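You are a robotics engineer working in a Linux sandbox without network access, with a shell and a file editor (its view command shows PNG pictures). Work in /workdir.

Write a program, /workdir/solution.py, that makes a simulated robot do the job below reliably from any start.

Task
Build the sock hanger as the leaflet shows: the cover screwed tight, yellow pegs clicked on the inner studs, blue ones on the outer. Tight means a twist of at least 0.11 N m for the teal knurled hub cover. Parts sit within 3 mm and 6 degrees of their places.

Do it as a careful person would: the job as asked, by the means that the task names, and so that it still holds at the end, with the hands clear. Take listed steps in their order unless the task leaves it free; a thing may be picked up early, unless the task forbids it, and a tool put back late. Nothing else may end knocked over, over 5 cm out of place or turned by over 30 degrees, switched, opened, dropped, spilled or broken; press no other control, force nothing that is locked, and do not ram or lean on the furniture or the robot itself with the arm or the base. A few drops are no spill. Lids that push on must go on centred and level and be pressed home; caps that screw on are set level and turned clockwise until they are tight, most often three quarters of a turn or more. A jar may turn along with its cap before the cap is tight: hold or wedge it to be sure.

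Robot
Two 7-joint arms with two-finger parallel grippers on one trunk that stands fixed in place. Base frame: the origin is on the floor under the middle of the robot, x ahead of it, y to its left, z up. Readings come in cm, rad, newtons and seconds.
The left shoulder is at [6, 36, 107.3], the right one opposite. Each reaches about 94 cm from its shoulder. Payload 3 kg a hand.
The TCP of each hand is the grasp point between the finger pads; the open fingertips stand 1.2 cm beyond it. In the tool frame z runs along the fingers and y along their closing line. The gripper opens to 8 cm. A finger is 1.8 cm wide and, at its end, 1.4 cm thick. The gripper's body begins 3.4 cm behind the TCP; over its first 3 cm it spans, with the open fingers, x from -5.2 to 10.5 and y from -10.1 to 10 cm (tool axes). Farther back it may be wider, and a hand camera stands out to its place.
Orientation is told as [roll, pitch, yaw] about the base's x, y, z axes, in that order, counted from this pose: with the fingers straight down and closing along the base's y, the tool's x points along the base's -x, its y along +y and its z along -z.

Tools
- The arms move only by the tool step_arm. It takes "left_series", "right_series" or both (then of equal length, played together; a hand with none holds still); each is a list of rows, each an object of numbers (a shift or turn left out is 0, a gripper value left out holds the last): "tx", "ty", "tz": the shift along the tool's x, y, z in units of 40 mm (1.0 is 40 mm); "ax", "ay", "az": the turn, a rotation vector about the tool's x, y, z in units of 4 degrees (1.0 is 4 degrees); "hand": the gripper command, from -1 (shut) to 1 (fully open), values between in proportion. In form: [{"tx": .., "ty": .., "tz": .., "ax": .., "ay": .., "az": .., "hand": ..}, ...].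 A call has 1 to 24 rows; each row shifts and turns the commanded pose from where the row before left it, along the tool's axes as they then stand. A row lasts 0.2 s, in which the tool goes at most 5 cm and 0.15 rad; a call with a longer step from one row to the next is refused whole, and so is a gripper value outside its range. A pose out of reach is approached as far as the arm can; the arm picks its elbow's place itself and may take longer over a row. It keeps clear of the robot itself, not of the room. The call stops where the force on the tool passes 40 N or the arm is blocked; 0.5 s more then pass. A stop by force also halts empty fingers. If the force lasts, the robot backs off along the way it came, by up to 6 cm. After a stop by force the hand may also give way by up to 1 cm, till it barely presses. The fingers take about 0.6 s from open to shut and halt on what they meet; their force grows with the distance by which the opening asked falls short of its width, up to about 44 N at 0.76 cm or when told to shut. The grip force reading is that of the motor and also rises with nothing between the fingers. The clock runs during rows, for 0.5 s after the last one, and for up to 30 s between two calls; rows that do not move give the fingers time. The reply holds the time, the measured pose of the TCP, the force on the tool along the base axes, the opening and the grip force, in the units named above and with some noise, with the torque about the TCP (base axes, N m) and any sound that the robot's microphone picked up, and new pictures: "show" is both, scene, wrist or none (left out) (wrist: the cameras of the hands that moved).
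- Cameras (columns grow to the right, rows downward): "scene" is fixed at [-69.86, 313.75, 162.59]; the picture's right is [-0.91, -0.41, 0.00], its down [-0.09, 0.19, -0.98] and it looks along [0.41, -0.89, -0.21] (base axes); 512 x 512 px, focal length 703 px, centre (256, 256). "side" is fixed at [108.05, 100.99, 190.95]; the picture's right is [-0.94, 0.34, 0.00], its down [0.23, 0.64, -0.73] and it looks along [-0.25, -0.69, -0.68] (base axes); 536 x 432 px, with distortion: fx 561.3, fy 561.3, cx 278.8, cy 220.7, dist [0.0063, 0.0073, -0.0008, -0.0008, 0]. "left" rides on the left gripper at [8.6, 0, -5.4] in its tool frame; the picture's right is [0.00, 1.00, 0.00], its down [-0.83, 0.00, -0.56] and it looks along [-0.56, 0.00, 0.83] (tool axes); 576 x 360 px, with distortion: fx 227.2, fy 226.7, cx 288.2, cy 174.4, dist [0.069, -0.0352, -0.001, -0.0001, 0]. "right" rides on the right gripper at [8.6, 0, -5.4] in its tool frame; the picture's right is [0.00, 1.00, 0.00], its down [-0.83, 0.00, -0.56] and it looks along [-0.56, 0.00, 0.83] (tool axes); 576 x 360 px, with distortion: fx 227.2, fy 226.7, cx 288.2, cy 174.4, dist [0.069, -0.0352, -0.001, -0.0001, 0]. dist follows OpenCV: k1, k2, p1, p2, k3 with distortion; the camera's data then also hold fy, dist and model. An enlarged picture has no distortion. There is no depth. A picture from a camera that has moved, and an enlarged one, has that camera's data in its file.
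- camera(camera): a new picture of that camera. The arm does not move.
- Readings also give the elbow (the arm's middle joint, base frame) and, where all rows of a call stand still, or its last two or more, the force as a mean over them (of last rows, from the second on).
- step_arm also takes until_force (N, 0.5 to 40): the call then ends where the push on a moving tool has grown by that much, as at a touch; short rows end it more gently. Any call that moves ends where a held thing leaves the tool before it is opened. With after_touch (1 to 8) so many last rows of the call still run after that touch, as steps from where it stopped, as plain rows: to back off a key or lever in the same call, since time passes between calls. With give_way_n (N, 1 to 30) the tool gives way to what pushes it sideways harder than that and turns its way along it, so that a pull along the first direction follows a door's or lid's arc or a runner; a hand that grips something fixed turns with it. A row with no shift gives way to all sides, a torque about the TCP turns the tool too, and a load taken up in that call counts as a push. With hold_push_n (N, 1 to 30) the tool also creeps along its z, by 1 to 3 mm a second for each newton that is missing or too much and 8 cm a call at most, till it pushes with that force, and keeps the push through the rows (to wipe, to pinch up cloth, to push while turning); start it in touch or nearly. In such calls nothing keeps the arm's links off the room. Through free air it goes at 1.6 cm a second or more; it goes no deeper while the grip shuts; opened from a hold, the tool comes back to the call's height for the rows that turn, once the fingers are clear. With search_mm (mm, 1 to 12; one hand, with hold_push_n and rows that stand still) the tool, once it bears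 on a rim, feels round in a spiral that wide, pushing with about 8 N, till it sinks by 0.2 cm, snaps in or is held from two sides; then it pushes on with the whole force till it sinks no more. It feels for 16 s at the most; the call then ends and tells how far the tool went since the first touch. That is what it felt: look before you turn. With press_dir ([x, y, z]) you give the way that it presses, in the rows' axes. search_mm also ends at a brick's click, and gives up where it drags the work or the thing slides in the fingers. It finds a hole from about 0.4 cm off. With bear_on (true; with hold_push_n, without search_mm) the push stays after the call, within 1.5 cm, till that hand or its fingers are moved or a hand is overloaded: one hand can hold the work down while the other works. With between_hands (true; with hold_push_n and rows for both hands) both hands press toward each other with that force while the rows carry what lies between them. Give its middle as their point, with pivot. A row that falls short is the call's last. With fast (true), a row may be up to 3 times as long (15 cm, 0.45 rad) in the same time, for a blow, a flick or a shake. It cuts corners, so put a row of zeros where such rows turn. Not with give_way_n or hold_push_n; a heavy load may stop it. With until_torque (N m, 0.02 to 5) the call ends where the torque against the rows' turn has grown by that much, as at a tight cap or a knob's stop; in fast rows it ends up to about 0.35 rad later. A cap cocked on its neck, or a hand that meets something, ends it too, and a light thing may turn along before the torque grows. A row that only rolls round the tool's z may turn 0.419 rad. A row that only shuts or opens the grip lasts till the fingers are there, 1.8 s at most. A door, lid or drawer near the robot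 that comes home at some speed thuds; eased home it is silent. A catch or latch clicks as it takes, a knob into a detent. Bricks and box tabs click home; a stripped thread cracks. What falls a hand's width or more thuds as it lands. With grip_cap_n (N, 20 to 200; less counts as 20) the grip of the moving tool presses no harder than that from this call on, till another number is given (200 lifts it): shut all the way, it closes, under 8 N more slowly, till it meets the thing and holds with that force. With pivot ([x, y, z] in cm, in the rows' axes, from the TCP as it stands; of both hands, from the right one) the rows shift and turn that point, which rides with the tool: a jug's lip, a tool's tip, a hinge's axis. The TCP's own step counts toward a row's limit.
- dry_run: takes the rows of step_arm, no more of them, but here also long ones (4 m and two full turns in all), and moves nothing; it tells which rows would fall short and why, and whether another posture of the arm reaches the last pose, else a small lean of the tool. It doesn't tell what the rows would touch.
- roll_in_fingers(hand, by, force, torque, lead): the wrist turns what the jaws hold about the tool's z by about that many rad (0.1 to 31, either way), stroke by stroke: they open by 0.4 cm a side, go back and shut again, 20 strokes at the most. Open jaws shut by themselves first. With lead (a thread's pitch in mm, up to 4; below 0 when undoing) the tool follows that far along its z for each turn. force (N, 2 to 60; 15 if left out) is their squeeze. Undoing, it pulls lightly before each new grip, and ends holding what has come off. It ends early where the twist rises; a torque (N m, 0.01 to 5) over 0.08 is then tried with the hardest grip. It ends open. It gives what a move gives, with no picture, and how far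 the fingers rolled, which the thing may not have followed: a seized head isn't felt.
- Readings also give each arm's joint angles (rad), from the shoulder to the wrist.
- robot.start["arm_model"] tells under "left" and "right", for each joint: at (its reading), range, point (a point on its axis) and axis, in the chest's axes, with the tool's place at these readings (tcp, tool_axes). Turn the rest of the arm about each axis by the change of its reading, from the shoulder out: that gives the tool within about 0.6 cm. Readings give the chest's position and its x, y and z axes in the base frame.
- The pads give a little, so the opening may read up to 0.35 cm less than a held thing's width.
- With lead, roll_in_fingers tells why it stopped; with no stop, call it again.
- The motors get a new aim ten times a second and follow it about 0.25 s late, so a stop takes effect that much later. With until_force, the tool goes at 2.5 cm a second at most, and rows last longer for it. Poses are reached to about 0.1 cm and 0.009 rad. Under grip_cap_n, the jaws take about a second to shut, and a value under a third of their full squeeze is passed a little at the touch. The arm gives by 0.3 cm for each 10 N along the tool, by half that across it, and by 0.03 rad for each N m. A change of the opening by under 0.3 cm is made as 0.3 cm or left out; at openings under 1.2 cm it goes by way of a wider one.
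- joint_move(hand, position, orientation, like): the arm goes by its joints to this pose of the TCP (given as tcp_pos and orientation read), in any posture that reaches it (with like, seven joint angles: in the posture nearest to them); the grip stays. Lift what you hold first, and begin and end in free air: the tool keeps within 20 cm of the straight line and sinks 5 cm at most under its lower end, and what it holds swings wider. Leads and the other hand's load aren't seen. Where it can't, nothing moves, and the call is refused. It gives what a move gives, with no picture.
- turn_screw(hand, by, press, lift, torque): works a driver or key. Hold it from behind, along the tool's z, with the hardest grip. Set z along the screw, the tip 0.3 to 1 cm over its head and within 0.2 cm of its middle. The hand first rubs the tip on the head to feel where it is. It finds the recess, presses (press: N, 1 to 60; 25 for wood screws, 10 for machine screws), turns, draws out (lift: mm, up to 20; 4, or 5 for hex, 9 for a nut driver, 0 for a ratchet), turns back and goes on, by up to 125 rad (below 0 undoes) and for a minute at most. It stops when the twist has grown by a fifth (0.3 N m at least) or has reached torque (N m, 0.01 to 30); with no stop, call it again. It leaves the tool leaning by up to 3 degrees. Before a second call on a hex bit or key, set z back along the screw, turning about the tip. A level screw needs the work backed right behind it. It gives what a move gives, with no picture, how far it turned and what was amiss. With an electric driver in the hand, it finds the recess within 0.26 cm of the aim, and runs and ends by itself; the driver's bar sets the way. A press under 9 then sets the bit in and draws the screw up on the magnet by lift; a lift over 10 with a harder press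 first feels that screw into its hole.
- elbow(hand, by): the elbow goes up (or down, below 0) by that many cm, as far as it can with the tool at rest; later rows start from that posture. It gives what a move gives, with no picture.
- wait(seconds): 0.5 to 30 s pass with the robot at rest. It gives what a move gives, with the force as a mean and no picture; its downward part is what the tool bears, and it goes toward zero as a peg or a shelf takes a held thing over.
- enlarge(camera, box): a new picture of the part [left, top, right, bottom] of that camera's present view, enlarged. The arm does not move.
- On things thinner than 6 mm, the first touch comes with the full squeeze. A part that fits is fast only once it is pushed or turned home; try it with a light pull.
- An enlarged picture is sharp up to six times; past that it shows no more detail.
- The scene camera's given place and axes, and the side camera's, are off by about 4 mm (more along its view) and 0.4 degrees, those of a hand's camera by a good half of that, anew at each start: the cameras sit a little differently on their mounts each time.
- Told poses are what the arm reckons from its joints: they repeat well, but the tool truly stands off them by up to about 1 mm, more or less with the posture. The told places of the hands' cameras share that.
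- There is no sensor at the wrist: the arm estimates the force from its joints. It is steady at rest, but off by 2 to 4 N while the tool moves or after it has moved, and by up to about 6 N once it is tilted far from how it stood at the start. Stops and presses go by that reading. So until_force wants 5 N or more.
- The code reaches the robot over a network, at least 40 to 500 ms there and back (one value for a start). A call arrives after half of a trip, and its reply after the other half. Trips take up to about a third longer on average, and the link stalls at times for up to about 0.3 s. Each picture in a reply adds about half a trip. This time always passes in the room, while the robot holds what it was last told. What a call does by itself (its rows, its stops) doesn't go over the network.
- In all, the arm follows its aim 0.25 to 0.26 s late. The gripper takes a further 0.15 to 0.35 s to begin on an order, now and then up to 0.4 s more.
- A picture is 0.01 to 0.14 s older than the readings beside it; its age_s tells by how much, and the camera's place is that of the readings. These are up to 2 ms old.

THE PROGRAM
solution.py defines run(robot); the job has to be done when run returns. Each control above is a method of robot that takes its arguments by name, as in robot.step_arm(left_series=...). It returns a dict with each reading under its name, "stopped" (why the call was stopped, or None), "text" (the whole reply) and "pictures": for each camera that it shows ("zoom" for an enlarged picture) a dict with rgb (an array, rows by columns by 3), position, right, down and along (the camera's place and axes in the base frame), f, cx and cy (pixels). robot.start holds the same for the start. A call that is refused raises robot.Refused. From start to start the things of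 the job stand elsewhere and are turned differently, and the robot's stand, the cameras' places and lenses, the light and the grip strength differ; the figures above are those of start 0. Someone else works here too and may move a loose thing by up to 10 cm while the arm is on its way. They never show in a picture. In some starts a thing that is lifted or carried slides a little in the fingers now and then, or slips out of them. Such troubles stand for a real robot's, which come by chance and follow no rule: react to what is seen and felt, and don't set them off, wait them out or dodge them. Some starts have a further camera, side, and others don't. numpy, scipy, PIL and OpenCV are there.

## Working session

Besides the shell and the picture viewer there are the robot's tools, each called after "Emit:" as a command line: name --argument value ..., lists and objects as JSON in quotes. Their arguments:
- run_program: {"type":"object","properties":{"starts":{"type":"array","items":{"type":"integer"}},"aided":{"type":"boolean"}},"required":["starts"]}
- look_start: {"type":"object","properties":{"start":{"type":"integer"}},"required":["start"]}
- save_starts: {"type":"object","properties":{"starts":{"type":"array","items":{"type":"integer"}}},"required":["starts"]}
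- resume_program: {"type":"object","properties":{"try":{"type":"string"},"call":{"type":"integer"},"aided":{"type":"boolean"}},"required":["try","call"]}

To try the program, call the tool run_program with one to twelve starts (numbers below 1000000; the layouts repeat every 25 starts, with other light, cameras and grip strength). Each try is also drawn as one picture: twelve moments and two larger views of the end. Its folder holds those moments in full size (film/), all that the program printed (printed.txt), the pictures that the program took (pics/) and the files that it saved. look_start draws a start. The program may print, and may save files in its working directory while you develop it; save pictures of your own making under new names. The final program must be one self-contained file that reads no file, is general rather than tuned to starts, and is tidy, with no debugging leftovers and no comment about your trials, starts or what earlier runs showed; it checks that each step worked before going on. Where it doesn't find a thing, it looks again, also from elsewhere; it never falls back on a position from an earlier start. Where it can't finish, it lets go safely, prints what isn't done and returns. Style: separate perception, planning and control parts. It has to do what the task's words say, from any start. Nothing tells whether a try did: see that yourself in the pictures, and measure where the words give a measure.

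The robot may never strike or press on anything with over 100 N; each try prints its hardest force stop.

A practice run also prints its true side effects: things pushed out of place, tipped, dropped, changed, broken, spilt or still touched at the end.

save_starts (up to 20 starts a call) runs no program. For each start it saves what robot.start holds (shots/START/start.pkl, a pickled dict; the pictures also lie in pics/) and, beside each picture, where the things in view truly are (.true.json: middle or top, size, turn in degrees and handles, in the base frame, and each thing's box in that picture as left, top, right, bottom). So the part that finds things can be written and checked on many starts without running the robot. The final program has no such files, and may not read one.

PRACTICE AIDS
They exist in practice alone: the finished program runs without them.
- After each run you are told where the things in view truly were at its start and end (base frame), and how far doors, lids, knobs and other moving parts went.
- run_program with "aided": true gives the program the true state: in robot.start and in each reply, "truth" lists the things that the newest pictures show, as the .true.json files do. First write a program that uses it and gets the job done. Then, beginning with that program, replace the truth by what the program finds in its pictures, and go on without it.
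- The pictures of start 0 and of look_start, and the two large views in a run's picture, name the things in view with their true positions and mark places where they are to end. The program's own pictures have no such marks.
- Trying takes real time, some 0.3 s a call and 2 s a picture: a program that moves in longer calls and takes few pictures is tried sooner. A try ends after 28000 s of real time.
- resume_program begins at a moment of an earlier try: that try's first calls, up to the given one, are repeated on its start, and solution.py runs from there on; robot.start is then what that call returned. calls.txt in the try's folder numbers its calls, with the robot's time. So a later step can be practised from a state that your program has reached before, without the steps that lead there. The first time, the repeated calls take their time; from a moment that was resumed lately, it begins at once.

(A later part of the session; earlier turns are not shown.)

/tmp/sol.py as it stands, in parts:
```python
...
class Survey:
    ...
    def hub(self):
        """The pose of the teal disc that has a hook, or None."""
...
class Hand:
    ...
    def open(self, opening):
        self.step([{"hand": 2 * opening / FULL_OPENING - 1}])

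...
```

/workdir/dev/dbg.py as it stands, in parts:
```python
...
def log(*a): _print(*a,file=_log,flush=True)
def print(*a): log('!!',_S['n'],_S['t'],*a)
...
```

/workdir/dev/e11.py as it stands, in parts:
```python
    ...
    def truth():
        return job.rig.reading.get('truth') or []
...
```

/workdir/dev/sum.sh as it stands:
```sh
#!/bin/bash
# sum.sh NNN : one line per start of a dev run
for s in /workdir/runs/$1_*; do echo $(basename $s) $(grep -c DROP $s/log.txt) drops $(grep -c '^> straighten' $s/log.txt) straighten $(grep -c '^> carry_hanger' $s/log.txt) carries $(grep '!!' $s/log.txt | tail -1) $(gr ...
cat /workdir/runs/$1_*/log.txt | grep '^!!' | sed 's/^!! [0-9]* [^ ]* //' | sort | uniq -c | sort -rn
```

```bash
cd /workdir; dev/sum.sh 036; python3 - <<'E'
import glob,re,collections
c=collections.Counter()
for f in sorted(glob.glob('runs/036_*/log.txt')):
    mis=0
    for l in open(f):
        if 'MISAIM' in l: mis=1
        if l.startswith('  SNAP'):
            c[(mis,l.split()[2])]+=1
            if not mis and 'False' in l: print(f,l.strip())
            mis=0
print(c)
E
for s in runs/036_*; do echo $s $(grep -c '^> inspect' $s/log.txt) inspects $(grep -c '^> check_pegs' $s/log.txt) checks $(grep -c TWIST $s/log.txt) twists $(grep -c '^> turn_sideways' $s/log.txt) turns; done
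```

```text
036_start741 0 drops 6 straighten 6 carries !! 703 1353.9 The sock hanger is built. skews [ 0.2 0.8 0.6 0.1 0.2 -0.1]
036_start742 0 drops 8 straighten 5 carries !! 732 1578.1 The sock hanger is built. skews [ 0.6 0.5 0.6 0.4 -0.2 0.8]
036_start743 0 drops 7 straighten 7 carries !! 756 1597.1 The sock hanger is built. skews [-0.6 0.6 -0. -0.1 -0. -0.2]
036_start744 0 drops 5 straighten 6 carries !! 685 1245.2 The sock hanger is built. skews [-0. -0. 0.5 -0.2 0.8 0.4]
036_start746 0 drops 6 straighten 6 carries !! 846 1774.7 The sock hanger is built. skews [-0.4 -0. -0.1 0.1 -0.4 0.5]
036_start747 0 drops 7 straighten 7 carries !! 719 1265.0 The sock hanger is built. skews [ 0.3 -0.5 -0.3 0.6 0.2 0.1]
036_start755 0 drops 6 straighten 6 carries !! 784 1430.4 The sock hanger is built. skews [-0.7 0.3 -0.4 0.1 0.3 -0. ]
036_start756 0 drops 12 straighten 8 carries !! 915 1831.8 The sock hanger is built. skews [-0. 0.3 0.2 0.6 0.1 -0.5]
036_start761 0 drops 7 straighten 7 carries !! 758 1308.2 The sock hanger is built. skews [ 0.1 0.8 -0.3 0.3 0.2 0.8]
036_start764 0 drops 9 straighten 8 carries !! 814 1399.3 The sock hanger is built. skews [ 0.2 1.1 1.1 0.9 -0.7 1.2]
     10 The sock hanger is built.
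      4 Looking the table over again: the arm part is not where it was.
      1 Looking the table over again: the yellow part is not in the jaws.
      1 Looking the table over again: the yellow part has shifted in the jaws.
      1 Looking the table over again: the hub part is not where it was.
      1 Looking the table over again: the hub part is not in the jaws.
      1 Looking the table over again: the blue part is not in the jaws.
Counter({(0, 'True'): 88, (1, 'False'): 47, (1, 'True'): 32})
runs/036_start741 10 inspects 2 checks 2 twists 2 turns
runs/036_start742 11 inspects 2 checks 3 twists 1 turns
runs/036_start743 11 inspects 2 checks 2 twists 2 turns
runs/036_start744 9 inspects 2 checks 3 twists 2 turns
runs/036_start746 9 inspects 2 checks 3 twists 1 turns
runs/036_start747 12 inspects 2 checks 1 twists 3 turns
runs/036_start755 10 inspects 2 checks 3 twists 2 turns
runs/036_start756 18 inspects 3 checks 3 twists 3 turns
runs/036_start761 12 inspects 2 checks 3 twists 3 turns
runs/036_start764 16 inspects 2 checks 3 twists 5 turns
```

```bash
cd /workdir && cat > dev/t33.py <<'E'
import sys,glob,json,math,numpy as np
for d in sorted(glob.glob(f'runs/{sys.argv[1]}_*')):
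    rows=[json.loads(l) for l in open(d+'/truth.jsonl')][-4:]
    things={}
    for r in rows:
        for t in r['truth']:
            things[(t['name'],round(t['centre'][0]/1.5),round(t['centre'][1]/1.5))]=t
    T=list(things.values()); cov=[t for t in T if 'cover' in t['name']][0]; hub=[t for t in T if 'hanger hub' in t['name']][0]
    c=np.array(cov['centre'][:2]); out={}
    for t in T:
        if 'peg' in t['name'] or 'arm' in t['name']:
            v=np.array(t['centre'][:2])-c; r=np.linalg.norm(v); a=(math.degrees(math.atan2(v[1],v[0]))-hub['yaw']+30)%60-30
            out.setdefault(t['name'].split()[0],[]).append((r,math.radians(a)*r,(t['yaw']-hub['yaw']+30)%60-30,t['centre'][2]))
    print(d[-12:],' | '.join(f"{k} n{len(v)} r{min(x[0] for x in v):.1f}-{max(x[0] for x in v):.1f} side{max(abs(x[1]) for x in v):.2f} yaw{max(abs(x[2]) for x in v):.0f} z{max(x[3] for x in v)}" for k,v in sorted(out.items())))
E
python3 dev/t33.py 036; grep -n "!!\|^> turn_sideways\|^> check_pegs\|^> straighten\|HANGER" runs/036_start756/log.txt | tail -50 | cut -c1-170
```

```text
036_start741 blue n2 r14.5-14.6 side0.08 yaw1 z78.6 | white n6 r8.9-9.1 side0.15 yaw1 z75.1 | yellow n6 r8.7-8.9 side0.17 yaw1 z78.6
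036_start742 blue n2 r14.6-14.7 side0.19 yaw1 z78.6 | white n6 r8.9-9.1 side0.13 yaw1 z75.1 | yellow n6 r8.7-8.9 side0.13 yaw1 z78.6
036_start743 blue n2 r14.6-14.6 side0.15 yaw0 z78.6 | white n6 r8.9-9.0 side0.06 yaw1 z75.1 | yellow n6 r8.7-8.9 side0.08 yaw2 z78.6
036_start744 blue n2 r14.6-14.6 side0.01 yaw1 z78.6 | white n6 r8.9-9.1 side0.06 yaw1 z75.1 | yellow n6 r8.7-8.9 side0.05 yaw1 z78.6
036_start746 blue n2 r14.5-14.6 side0.11 yaw1 z78.6 | white n6 r8.9-9.1 side0.13 yaw1 z75.1 | yellow n6 r8.7-8.9 side0.10 yaw2 z78.6
036_start747 blue n2 r14.6-14.6 side0.36 yaw2 z78.6 | white n6 r9.0-9.0 side0.17 yaw2 z75.1 | yellow n6 r8.7-8.8 side0.16 yaw2 z78.6
036_start755 blue n2 r14.5-14.7 side0.30 yaw1 z78.6 | white n6 r9.0-9.1 side0.20 yaw1 z75.1 | yellow n6 r8.7-8.9 side0.20 yaw1 z78.6
036_start756 blue n2 r14.5-14.7 side0.25 yaw1 z78.6 | white n6 r8.9-9.1 side0.11 yaw1 z75.1 | yellow n6 r8.7-8.9 side0.13 yaw1 z78.6
036_start761 blue n2 r14.5-14.7 side0.14 yaw1 z78.6 | white n6 r8.9-9.0 side0.13 yaw1 z75.1 | yellow n6 r8.7-8.8 side0.16 yaw2 z78.6
036_start764 blue n2 r14.5-14.5 side0.08 yaw1 z78.6 | white n6 r8.9-9.1 side0.18 yaw2 z75.1 | yellow n6 r8.7-8.9 side0.20 yaw3 z78.6
156:!! 94 None Looking the table over again: the arm part is not where it was.
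367:  HANGER 231 hub [ 67.03   2.03  74.04 -44.11] skews [2.4 2.5 3.4 2.6 2.1 2.1] s [0.8  0.8  0.82 0.89 0.79 0.86]
386:  HANGER 245 hub [ 67.19   1.94  74.04 -63.01] skews [2.7 2.2 3.3 2.2 2.1 2.5] s [0.84 0.78 0.82 0.87 0.84 0.86]
725:!! 456 867.7 Looking the table over again: the hub part is not in the jaws.
869:  HANGER 540 hub [  66.92    2.06   74.04 -126.96] skews [ 1.9 -1.9  2.7  1.8  2.7  1.9] s [0.9  0.69 0.92 0.91 0.85 0.87]
870:> straighten 540 t=None 
894:  HANGER 557 hub [  66.99    2.06   74.04 -127.16] skews [ 2.1 -1.6  2.9 -0.1  3.   2.8] s [0.89 0.96 0.87 0.87 0.9  0.88]
895:> straighten 557 t=None 
919:  HANGER 574 hub [  67.01    2.09   74.04 -127.36] skews [ 2.3 -1.5  3.1  0.3  1.1  2.5] s [0.89 0.97 0.89 0.91 0.92 0.89]
920:> straighten 574 t=None 
944:  HANGER 591 hub [  67.01    2.08   74.04 -127.56] skews [ 2.1 -1.5  3.3  0.8 -0.   3. ] s [0.88 0.95 0.87 0.83 0.91 0.8 ]
945:> straighten 591 t=None 
972:  HANGER 611 hub [  67.13    2.04   74.04 -127.96] skews [2.5 0.6 4.  1.9 1.1 3.1] s [0.9  0.76 0.91 0.83 0.82 0.95]
973:> straighten 611 t=None 
997:  HANGER 628 hub [  67.08    2.03   74.04 -127.86] skews [ 2.4  0.6  3.7 -0.9  0.2  3. ] s [0.85 0.9  0.89 0.79 0.89 0.95]
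998:> straighten 628 t=None 
1024:  HANGER 647 hub [  67.07    2.03   74.04 -127.96] skews [-0.3  0.8  3.9 -0.5  0.5  2.8] s [0.87 0.96 0.9  0.84 0.82 0.83]
1025:> turn_sideways 647 t=None 
1046:  HANGER 658 hub [ 67.13   1.96  74.03 146.94] skews [ 0.2  0.6  3.3 -1.2  0.1  3.3] s [0.88 0.94 0.91 0.91 0.91 0.82]
1047:> straighten 658 t=None 
1071:  HANGER 675 hub [ 67.19   2.02  74.03 147.04] skews [ 0.5  0.6  3.  -1.6 -0.1 -0.2] s [0.92 0.9  0.93 0.9  0.9  0.73]
1072:> straighten 675 t=None 
1098:  HANGER 694 hub [ 67.2    2.01  74.03 147.14] skews [ 0.5  0.5  0.1 -1.9 -0.1  0. ] s [0.9  0.87 0.87 0.91 0.89 0.87]
1099:> turn_sideways 694 t=None 
1125:  HANGER 710 hub [67.22  1.92 74.03 91.64] skews [ 0.7  0.7  0.2 -1.8 -0.2  0.1] s [0.84 0.9  0.92 0.9  0.9  0.86]
1126:> straighten 710 t=None 
1152:  HANGER 729 hub [67.22  1.95 74.03 91.74] skews [ 0.6  0.6  0.1  0.1 -0.4 -0. ] s [0.9  0.88 0.93 0.82 0.91 0.89]
1153:> check_pegs 729 t=None
1275:  HANGER 784 hub [67.37  1.95 74.03 91.84] skews [ 1.2  3.8 -0.1  0.7 -0.6  0.2] s [0.85 0.77 0.9  0.87 0.9  0.92]
1276:> straighten 784 t=None 
1300:  HANGER 801 hub [67.3   1.95 74.03 92.04] skews [-0.   3.4 -0.   0.7 -0.9 -0.3] s [0.92 0.88 0.89 0.89 0.9  0.92]
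1301:> turn_sideways 801 t=None 
1326:  HANGER 816 hub [67.15  1.87 74.03 26.74] skews [ 0.1  3.3  0.   1.  -1.1  0.1] s [0.92 0.92 0.9  0.93 0.9  0.93]
1327:> straighten 816 t=None 
1351:  HANGER 833 hub [67.24  1.92 74.03 26.74] skews [ 0.1  0.4  0.4  0.8 -1.5 -0.2] s [0.91 0.73 0.92 0.9  0.92 0.93]
1352:> straighten 833 t=None 
1378:  HANGER 852 hub [67.25  1.95 74.03 26.84] skews [-0.   0.4  0.3  0.7  0.4 -0.4] s [0.94 0.89 0.92 0.92 0.87 0.93]
1379:> check_pegs 852 t=None
1444:  HANGER 884 hub [67.27  1.95 74.03 26.94] skews [-0.   0.3  0.2  0.6  0.1 -0.5] s [0.89 0.91 0.9  0.92 0.91 0.91]
1445:> check_pegs 884 t=None
1507:!! 915 1831.8 The sock hanger is built.
```

```bash
cd /workdir && cat src/*.py > solution.py && python3 -m py_compile solution.py && awk 'length>120' solution.py && mkdir -p bak/n && cp -r src solution.py bak/n/ && md5sum solution.py; python3 -m pyflakes solution.py 2>&1 | head; cat src/00_head.py src/10_geometry.py src/25_parts.py src/42_bench.py
```

```text
c31d059b52f4aa345af44582849975d2  solution.py
python3.13: No module named pyflakes
"""Builds the sock hanger: six arms into the hub, the cover screwed tight, then the pegs.

Units are cm, rad and newtons. Poses are 4 x 4 matrices in the robot's base frame.
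"""

import collections
import contextlib
import copy
import functools
import itertools
import math

import cv2
import numpy as np
from scipy.spatial import ConvexHull
from scipy.spatial.transform import Rotation

# ============================================================================
# Geometry
# ============================================================================

UP = np.array([0.0, 0.0, 1.0])


def rotation(vector):
    return cv2.Rodrigues(np.asarray(vector, float))[0]


def rotvec(matrix):
    return Rotation.from_matrix(matrix).as_rotvec()


def frame(position=(0, 0, 0), axes=None):
    """A 4 x 4 pose."""
    pose = np.eye(4)
    pose[:3, 3] = position
    if axes is not None:
        pose[:3, :3] = axes
    return pose


def flat_frame(x, y, z, yaw):
    return frame((x, y, z), rotation((0, 0, yaw)))


def roll_frame(angle):
    return frame(axes=rotation((angle, 0, 0)))


def twist_frame(twist):
    return frame(twist[:3], rotation(twist[3:]))


def inverse(pose):
    return frame(-pose[:3, :3].T @ pose[:3, 3], pose[:3, :3].T)


def apply(pose, points):
    return np.asarray(points, float) @ pose[:3, :3].T + pose[:3, 3]


def shifted(pose, x=0.0, y=0.0, z=0.0):
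    """The pose moved along the base axes."""
    return frame((x, y, z)) @ pose


def yaw_of(pose):
    return math.atan2(pose[1, 0], pose[0, 0])


def wrap(angle, period=2 * math.pi):
    return (angle + period / 2) % period - period / 2


def heading(angle):
    return np.array([math.cos(angle), math.sin(angle)])


def grid(*axes):
    """All combinations of the values, as rows."""
    return np.array(list(itertools.product(*axes)), float)


def gap(a, b):
    """Distance (cm) and angle (rad) between two poses."""
    change = inverse(a) @ b
    return np.linalg.norm(change[:3, 3]), np.linalg.norm(rotvec(change[:3, :3]))


def hull_of(points):
    """The convex outline of points seen from above."""
    return cv2.convexHull(np.ascontiguousarray(np.asarray(points)[:, :2], np.float32))[:, 0]


def depth_in(outline, point):
    """How far a point lies inside a convex outline (negative outside)."""
    return cv2.pointPolygonTest(outline, (float(point[0]), float(point[1])), True)


# Dimensions of the parts. Each part's origin is at its underside: the hub's and the cover's on
# their axis (the hub's x along the spoke that lies 30 degrees clockwise of the hook), an arm's
# under its hole with x along it, a peg's in its socket with x across its wide side.
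SPOKES = 6
HUB_RADIUS, PIN_CIRCLE, PIN_TOP, POST_TOP = 4.97, 3.1, 1.27, 2.8
HOOK_LINE = apply(flat_frame(0, 0, 0.415, math.pi / 6), [(4.9, 0, 0), (8.29, 0, 0)] + [
    (11.2 + 2.38 * math.cos(a), 2.38 * math.sin(a), 0) for a in np.linspace(-2.26, 1.47, 8)])
HOOK_POINTS = np.vstack([np.linspace(a, b, 2 + int(2 * math.dist(a, b)))[1:] for a, b in zip(HOOK_LINE, HOOK_LINE[1:])])
ARM_ROOT, ARM_MIDDLE, ARM_END, ARM_SIDE = -0.9, 5.9, 12.7, 1.4
STUDS = {"yellow": 5.7, "blue": 11.5}
COVER_RADIUS, COVER_TOP, THREAD_START, THREAD_TURNS = 4.19, 2.1, 2.0, 3
PEG_TOP = 6.4
BOARD_HALF, BOARD_TOP = (9.97, 7.97), 0.8
BOARD_PINS = [np.array([x, y, BOARD_TOP]) for x in (-7.5, -2.5, 2.5, 7.5) for y in (-5.5, 0.0, 5.5)]
STAR_RADIUS = PIN_CIRCLE + ARM_END


def spoke_frame(index):
    """The place of an arm in the hub's frame."""
    return flat_frame(0, 0, 0, index * 2 * math.pi / SPOKES) @ frame((PIN_CIRCLE, 0, 0))


def seat_frame(kind, spoke, skew=0.0):
    """The place of a part in the hub's frame; `skew` is how far its arm is turned in its channel."""
    if kind == "cover":
        return frame((0, 0, ARM_SIDE))
    arm = spoke_frame(spoke) @ flat_frame(0, 0, 0, skew)
    return arm @ frame((STUDS[kind], 0, ARM_SIDE)) if kind in STUDS else arm


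def disc_pieces():
    wedge = [(x, y, z) for x, y in ((1.72, 0), (4.585, 1.745), (4.945, 0), (4.585, -1.745)) for z in (0.1, 0.89)]
    return [lathe([(HUB_RADIUS, 0), (HUB_RADIUS, 0.34)], sides=32)] + [
        apply(flat_frame(0, 0, 0, (k + 0.5) * math.pi / 3), wedge) for k in range(SPOKES)]


def post_pieces():
    pin = lathe([(0.36, 0.1), (0.36, 1.19), (0.28, PIN_TOP)], sides=16)
    post = lathe([(0.4, 0.5), (0.4, POST_TOP - 0.11), (0.3, POST_TOP - 0.02)], sides=16)
    return [lathe([(1.19, 0.1), (1.19, 1.26)], sides=24), post] + [apply(spoke_frame(k), pin) for k in range(SPOKES)]


def hook_pieces():
    return [rod(a, b, 0.36) for a, b in zip(HOOK_LINE, HOOK_LINE[1:])]


def arm_pieces():
    pieces = [box(ARM_ROOT, 2.11, -0.7, 0.7, 0.4, ARM_SIDE), box(2.11, ARM_END - 0.03, -0.68, 0.68, 0.08, 1.35)]
    return pieces + [lathe([(0.3, 1.0), (0.3, 2.21), (0.22, 2.29)], (x, 0), 16) for x in STUDS.values()]


def cover_pieces():
    return [lathe([(COVER_RADIUS, 0), (COVER_RADIUS, 0.27)], sides=40),
            lathe([(1.59, 0.1), (1.59, COVER_TOP - 0.17), (1.45, COVER_TOP - 0.04)], sides=32)]


def peg_pieces():
    jaw = [[(0.74, 1.44), (1.045, 1.44), (0.72, 3.53), (0.257, 3.53)],
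           [(0.257, 3.53), (0.72, 3.53), (0.785, 4.9), (0.76, 5.0), (0.305, 5.0), (0.02, 4.55)],
           [(0.305, 5.0), (0.76, 5.0), (0.39, PEG_TOP - 0.02), (0.02, 6.08), (0.02, 5.43)]]
    spring = lathe([(0.41, -0.645), (0.41, 0.645)])[:, [0, 2, 1]] + (0, 0, 3.61)
    socket = lathe([(0.65, 0), (0.65, 1.21), (0.24, 1.4)], sides=24)
    stem = lathe([(0.24, 1.39), (0.24, 3.3)], sides=12)
    return [socket, stem, spring] + [slab(outline, 0.59) * (side, 1, 1) for outline in jaw for side in (1, -1)]


HUB = Shape(disc_pieces() + post_pieces(), bulk=hook_pieces())
HUB_OUTLINE = Shape(disc_pieces() + hook_pieces())
ARM = Shape(arm_pieces(), marks=[ring(0.4, ARM_SIDE)])
COVER = Shape(cover_pieces())
PEG = Shape(peg_pieces())
BOARD = Shape([box(-BOARD_HALF[0], BOARD_HALF[0], -BOARD_HALF[1], BOARD_HALF[1], 0, BOARD_TOP)],
              bulk=[lathe([(0.25, 0), (0.25, 0.8)], sides=8) + pin for pin in BOARD_PINS])
SHAPES = {"hub": HUB, "arm": ARM, "cover": COVER, "yellow": PEG, "blue": PEG, "board": BOARD}
COLOURS = {"hub": "teal", "arm": "pale", "cover": "teal", "yellow": "yellow", "blue": "blue", "board": "wood"}

# The spine of a long part: a frame at its middle with x along it and z up when it lies flat, and its half length.
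ARM_SPINE = frame((ARM_MIDDLE, 0, 0.73))
PEG_SPINE = frame((0, 0, PEG_TOP / 2), np.array([[0, 1, 0], [0, 0, 1], [1, 0, 0]]))
SPINES = {"arm": (ARM_SPINE, ARM_END - ARM_MIDDLE), **dict.fromkeys(STUDS, (PEG_SPINE, PEG_TOP / 2))}


class Thing:
    """A part at a place."""

    def __init__(self, kind, pose):
        self.kind, self.shape, self.pose = kind, SHAPES[kind], pose

    @property
    def corners(self):
        return apply(self.pose, self.shape.corners)

    @property
    def outline(self):
        return hull_of(apply(self.pose, np.vstack(self.shape.pieces)))

    @property
    def middle(self):
        return apply(self.pose, (self.shape.corners.min(0) + self.shape.corners.max(0)) / 2)

    @property
    def upright(self):
        return self.pose[2, 2] > 0.997

    @property
    def squared(self):
        """The pose that it takes between level jaws, which roll a lying arm or peg onto its nearest face."""
        if self.upright or self.kind not in SPINES or self.kind in STUDS and abs(self.pose[2, 2]) > 0.7:
            return self.pose
        own = SPINES[self.kind][0]
        spine = self.pose @ own
        return spine @ roll_frame(-wrap(math.atan2(spine[2, 1], spine[2, 2]), math.pi / 2)) @ inverse(own)

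    def distance_to(self, point):
        return -depth_in(self.outline, point)


def placed(things):
    return [(thing.shape, thing.pose) for thing in things]


def footprint(things):
    return np.vstack([apply(thing.pose, thing.shape.cloud) for thing in things])


# The gripper, in its tool frame.
FINGERTIP, FINGER_HALF, FINGER_THICKNESS = 1.2, 0.9, 1.4
CAMERA_HOUSING = box(2.3, 10.5, -2.2, 2.2, -9, -4.1)
WRIST = lathe([(5.2, -22), (5.2, -10)])


def gripper_pieces(opening):
    pieces = [box(-2.3, 2.3, -10.2, 10.2, -10, -3.4), box(-5.2, -2.3, -1.8, 1.8, -8, -3.6)]
    for side in (1, -1):
        inner = opening / 2
        pad = box(-FINGER_HALF, FINGER_HALF, inner, inner + FINGER_THICKNESS, -0.6, FINGERTIP)
        stem = np.vstack([box(-0.95, 0.95, inner + 0.6, inner + 1.45, -0.7, -0.6),
                          box(-1.1, 1.1, inner + 1.0, inner + 2.65, -3.4, -2.2)])
        pieces += [pad * (1, side, 1), stem * (1, side, 1)]
    return pieces


@functools.lru_cache(maxsize=None)
def gripper_cloud(opening):
    return np.vstack([cloud(gripper_pieces(opening) + [CAMERA_HOUSING], 0.7), cloud([WRIST], 1.0)])


class Bench:
    """What is known to be on the table, and which places of the hanger are filled.

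    `loose` parts have known poses; `hunches` have been glimpsed, but how they lie is yet to be found out;
    `doubts` are places where a close look did not bear out what had been seen from above.
    """

    def __init__(self):
        self.table = self.top = self.backdrop = self.hub = self.board = self.site = None
        self.loose, self.hunches, self.doubts = [], [], []
        self.filled = set()
        self.skews = [0.0] * SPOKES

    def seat(self, kind, spoke=0):
        return self.hub.pose @ seat_frame(kind, spoke, self.skews[spoke])

    def inset(self, pose):
        """How far a pose lies inside the table's edge."""
        return depth_in(self.top, pose[:2, 3])

    def vacant(self, kind):
        return [k for k in range(1 if kind == "cover" else SPOKES) if (kind, k) not in self.filled]

    def supply(self, kind):
        return [thing for thing in self.loose if thing.kind == kind]

    def missing(self, kind):
        return len(self.vacant(kind)) - len(self.supply(kind))

    def astray(self, thing):
        """Whether an arm or a peg lies so that it cannot be fitted straight away."""
        highest = self.table + 0.25 + (BOARD_TOP if thing.kind in STUDS else 0)
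        return thing.kind != "cover" and (not thing.upright or thing.pose[2, 3] > highest)

    def strays(self):
        return sorted(filter(self.astray, self.loose), key=lambda thing: -thing.middle[2])

    def crowd(self):
        """The loose things that the hanger would meet if it turned."""
        return [thing for thing in self.loose if thing.distance_to(self.hub.middle) < STAR_RADIUS + 1]

    def askew(self, limit):
        return [spoke for spoke, skew in enumerate(self.skews) if abs(skew) > limit]

    def fitted(self):
        return [Thing(kind, self.seat(kind, spoke)) for kind, spoke in sorted(self.filled)]

    def hanger(self):
        return [self.hub] + self.fitted()

    def others(self, without=None):
        """Everything but the hanger."""
        return [thing for thing in self.loose + self.hunches + [self.board] if thing not in (None, without)]

    def things(self, without=None):
        """Everything, less one loose thing or, given the hub, less the hanger."""
        return self.others(without) + ([] if without is self.hub else self.hanger())

    def blockers(self, target):
        """The things that may hide a part of the target."""
        things = self.hanger() + self.loose
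        return placed(thing for thing in things if 0.6 < math.dist(thing.middle, target.middle) < 16)

    def forget(self, thing):
        if thing in self.loose:
            self.loose.remove(thing)

    def doubt(self, thing):
        """Marks a loose part that may have moved as yet to be examined."""
        self.forget(thing)
        self.hunches.append(thing)

    def admit(self, thing):
        """Takes in an examined part unless it is known already: as fitted if it sits in a place, else as loose."""
        if any(math.dist(thing.middle, other.middle) < 0.9 for other in self.fitted() + self.loose):
            return
        height = (thing.pose[2, 3] if thing.upright else thing.corners[:, 2].min()) - self.table
        if thing.upright:
            thing.pose = flat_frame(*thing.pose[:3, 3], yaw_of(thing.pose))
        if height < 0.2:
            thing.pose = shifted(thing.pose, z=-height)
        for spoke in self.vacant(thing.kind):
            if self.sits(thing, spoke):
                self.filled.add((thing.kind, spoke))
                return
        self.loose.append(thing)

    def sits(self, thing, spoke):
        """Whether a part is in its place on this spoke; the cover may stand higher on its thread, a peg may lean."""
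        off = inverse(self.seat(thing.kind, spoke)) @ thing.pose
        level = thing.upright or thing.kind in STUDS and thing.pose[2, 2] > 0.98
        aligned = thing.kind != "arm" or abs(yaw_of(off)) < 0.1
        home = abs(off[2, 3]) < (0.85 if thing.kind == "cover" else 0.3)
        return level and aligned and home and math.hypot(*off[:2, 3]) < 0.6

    def read(self, survey, untouched):
        """Takes over what a survey shows, and tells whether that is all; `untouched` parts are taken to lie flat."""
        pose = survey.hub()
        if pose is None:
            return False
        kept = [thing for thing in self.loose if not untouched and survey.showing(thing) > 0.68]
        self.top, self.backdrop, self.loose, self.hunches = survey.top, survey.backdrop, [], []
        self.read_hub(survey, pose)
        self.read_board(survey)
        self.loose += [thing for thing in kept
                       if all(math.dist(thing.middle, peg.middle) > 2 for peg in self.supply(thing.kind))]
        self.filled -= {(kind, spoke) for kind, spoke in self.filled if (kind != "arm" or self.vacant("cover"))
                        and survey.showing(Thing(kind, self.seat(kind, spoke))) < 0.3}
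        spared = [thing.outline for thing in self.things() if thing.kind == "arm"]
        flat = [Thing("arm", pose) for pose in survey.bars(self.missing("arm"), spared)]
        if self.missing("cover"):
            flat.append(Thing("cover", survey.cover(self.hub.pose)))
        (self.loose if untouched else self.hunches).extend(flat)
        for colour in filter(self.missing, STUDS):
            patches = survey.patches(colour, self.missing(colour) + 1, self.things())
            self.hunches += [Thing(colour, pose) for pose in patches]
        glimpsed = collections.Counter(thing.kind for thing in self.hunches)
        return all(glimpsed[kind] >= self.missing(kind) for kind in ("arm", *STUDS))

    def read_hub(self, survey, pose):
        self.hub = Thing("hub", pose)
        views = survey.nearest_views(self.hub.middle, 4)
        if self.table is None:
            self.site = pose = fit_pose(HUB, pose, views, (1, 1, 1, 0, 0, 0.02), (0.6, 0.45) + STAGES).pose
            self.table = survey.table = pose[2, 3]
        self.hub.pose = fit_pose(HUB_OUTLINE, pose, [view.tints() for view in views], (1, 1, 0, 0, 0, 0.1),
                                 (0.45,) + STAGES, placed(self.fitted())).pose

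    def read_board(self, survey):
        pose = survey.board()
        self.board = None if pose is None else Thing("board", pose)
        if self.board:
            pegs = filter(None, (survey.standing_peg(pose @ frame(pin)) for pin in BOARD_PINS))
            self.loose += [peg for peg in pegs if all(math.dist(peg.middle, place) > 2 for place in self.doubts)]

    def read_cover(self, view):
        """The cover on its post, from a close picture; the hub is put under it. None if it is not there."""
        pegs = placed(thing for thing in self.fitted() if thing.kind in STUDS)
        start = shifted(frame(self.hub.pose[:3, 3]), z=(ARM_SIDE + THREAD_START) / 2)
        start = search_pose(COVER, start, [view], (0.9, 0.9, 0.3, 0, 0, 0), 0.15, pegs)
        fit = fit_pose(COVER, start, [view], (0.3, 0.3, 0.4, 0.005, 0.005, 0), blockers=pegs)
        if fit.support < 0.5:
            return None
        self.hub.pose = flat_frame(*fit.pose[:2, 3], self.hub.pose[2, 3], yaw_of(self.hub.pose))
        return Thing("cover", frame(fit.pose[:3, 3]))

    def read_hanger(self, view):
        """Finds the hub's turn by its hook, and the skews of its arms; tells whether the picture shows them all."""
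        self.hub.pose, share = find_hook(view, self.hub.pose)
        supports = [share]
        for spoke in range(SPOKES):
            arm = Thing("arm", self.hub.pose @ spoke_frame(spoke))
            start = search_pose(ARM, arm.pose, [view], (0, 0, 0, 0, 0, 0.08), 0.2, self.blockers(arm), lever=ARM_END)
            fit = fit_pose(ARM, start, [view], (0.04, 0.04, 0, 0, 0, 0.05), blockers=self.blockers(arm))
            self.skews[spoke] = wrap(yaw_of(fit.pose) - yaw_of(arm.pose))
            supports.append(fit.support)
        return min(supports) > 0.4
```

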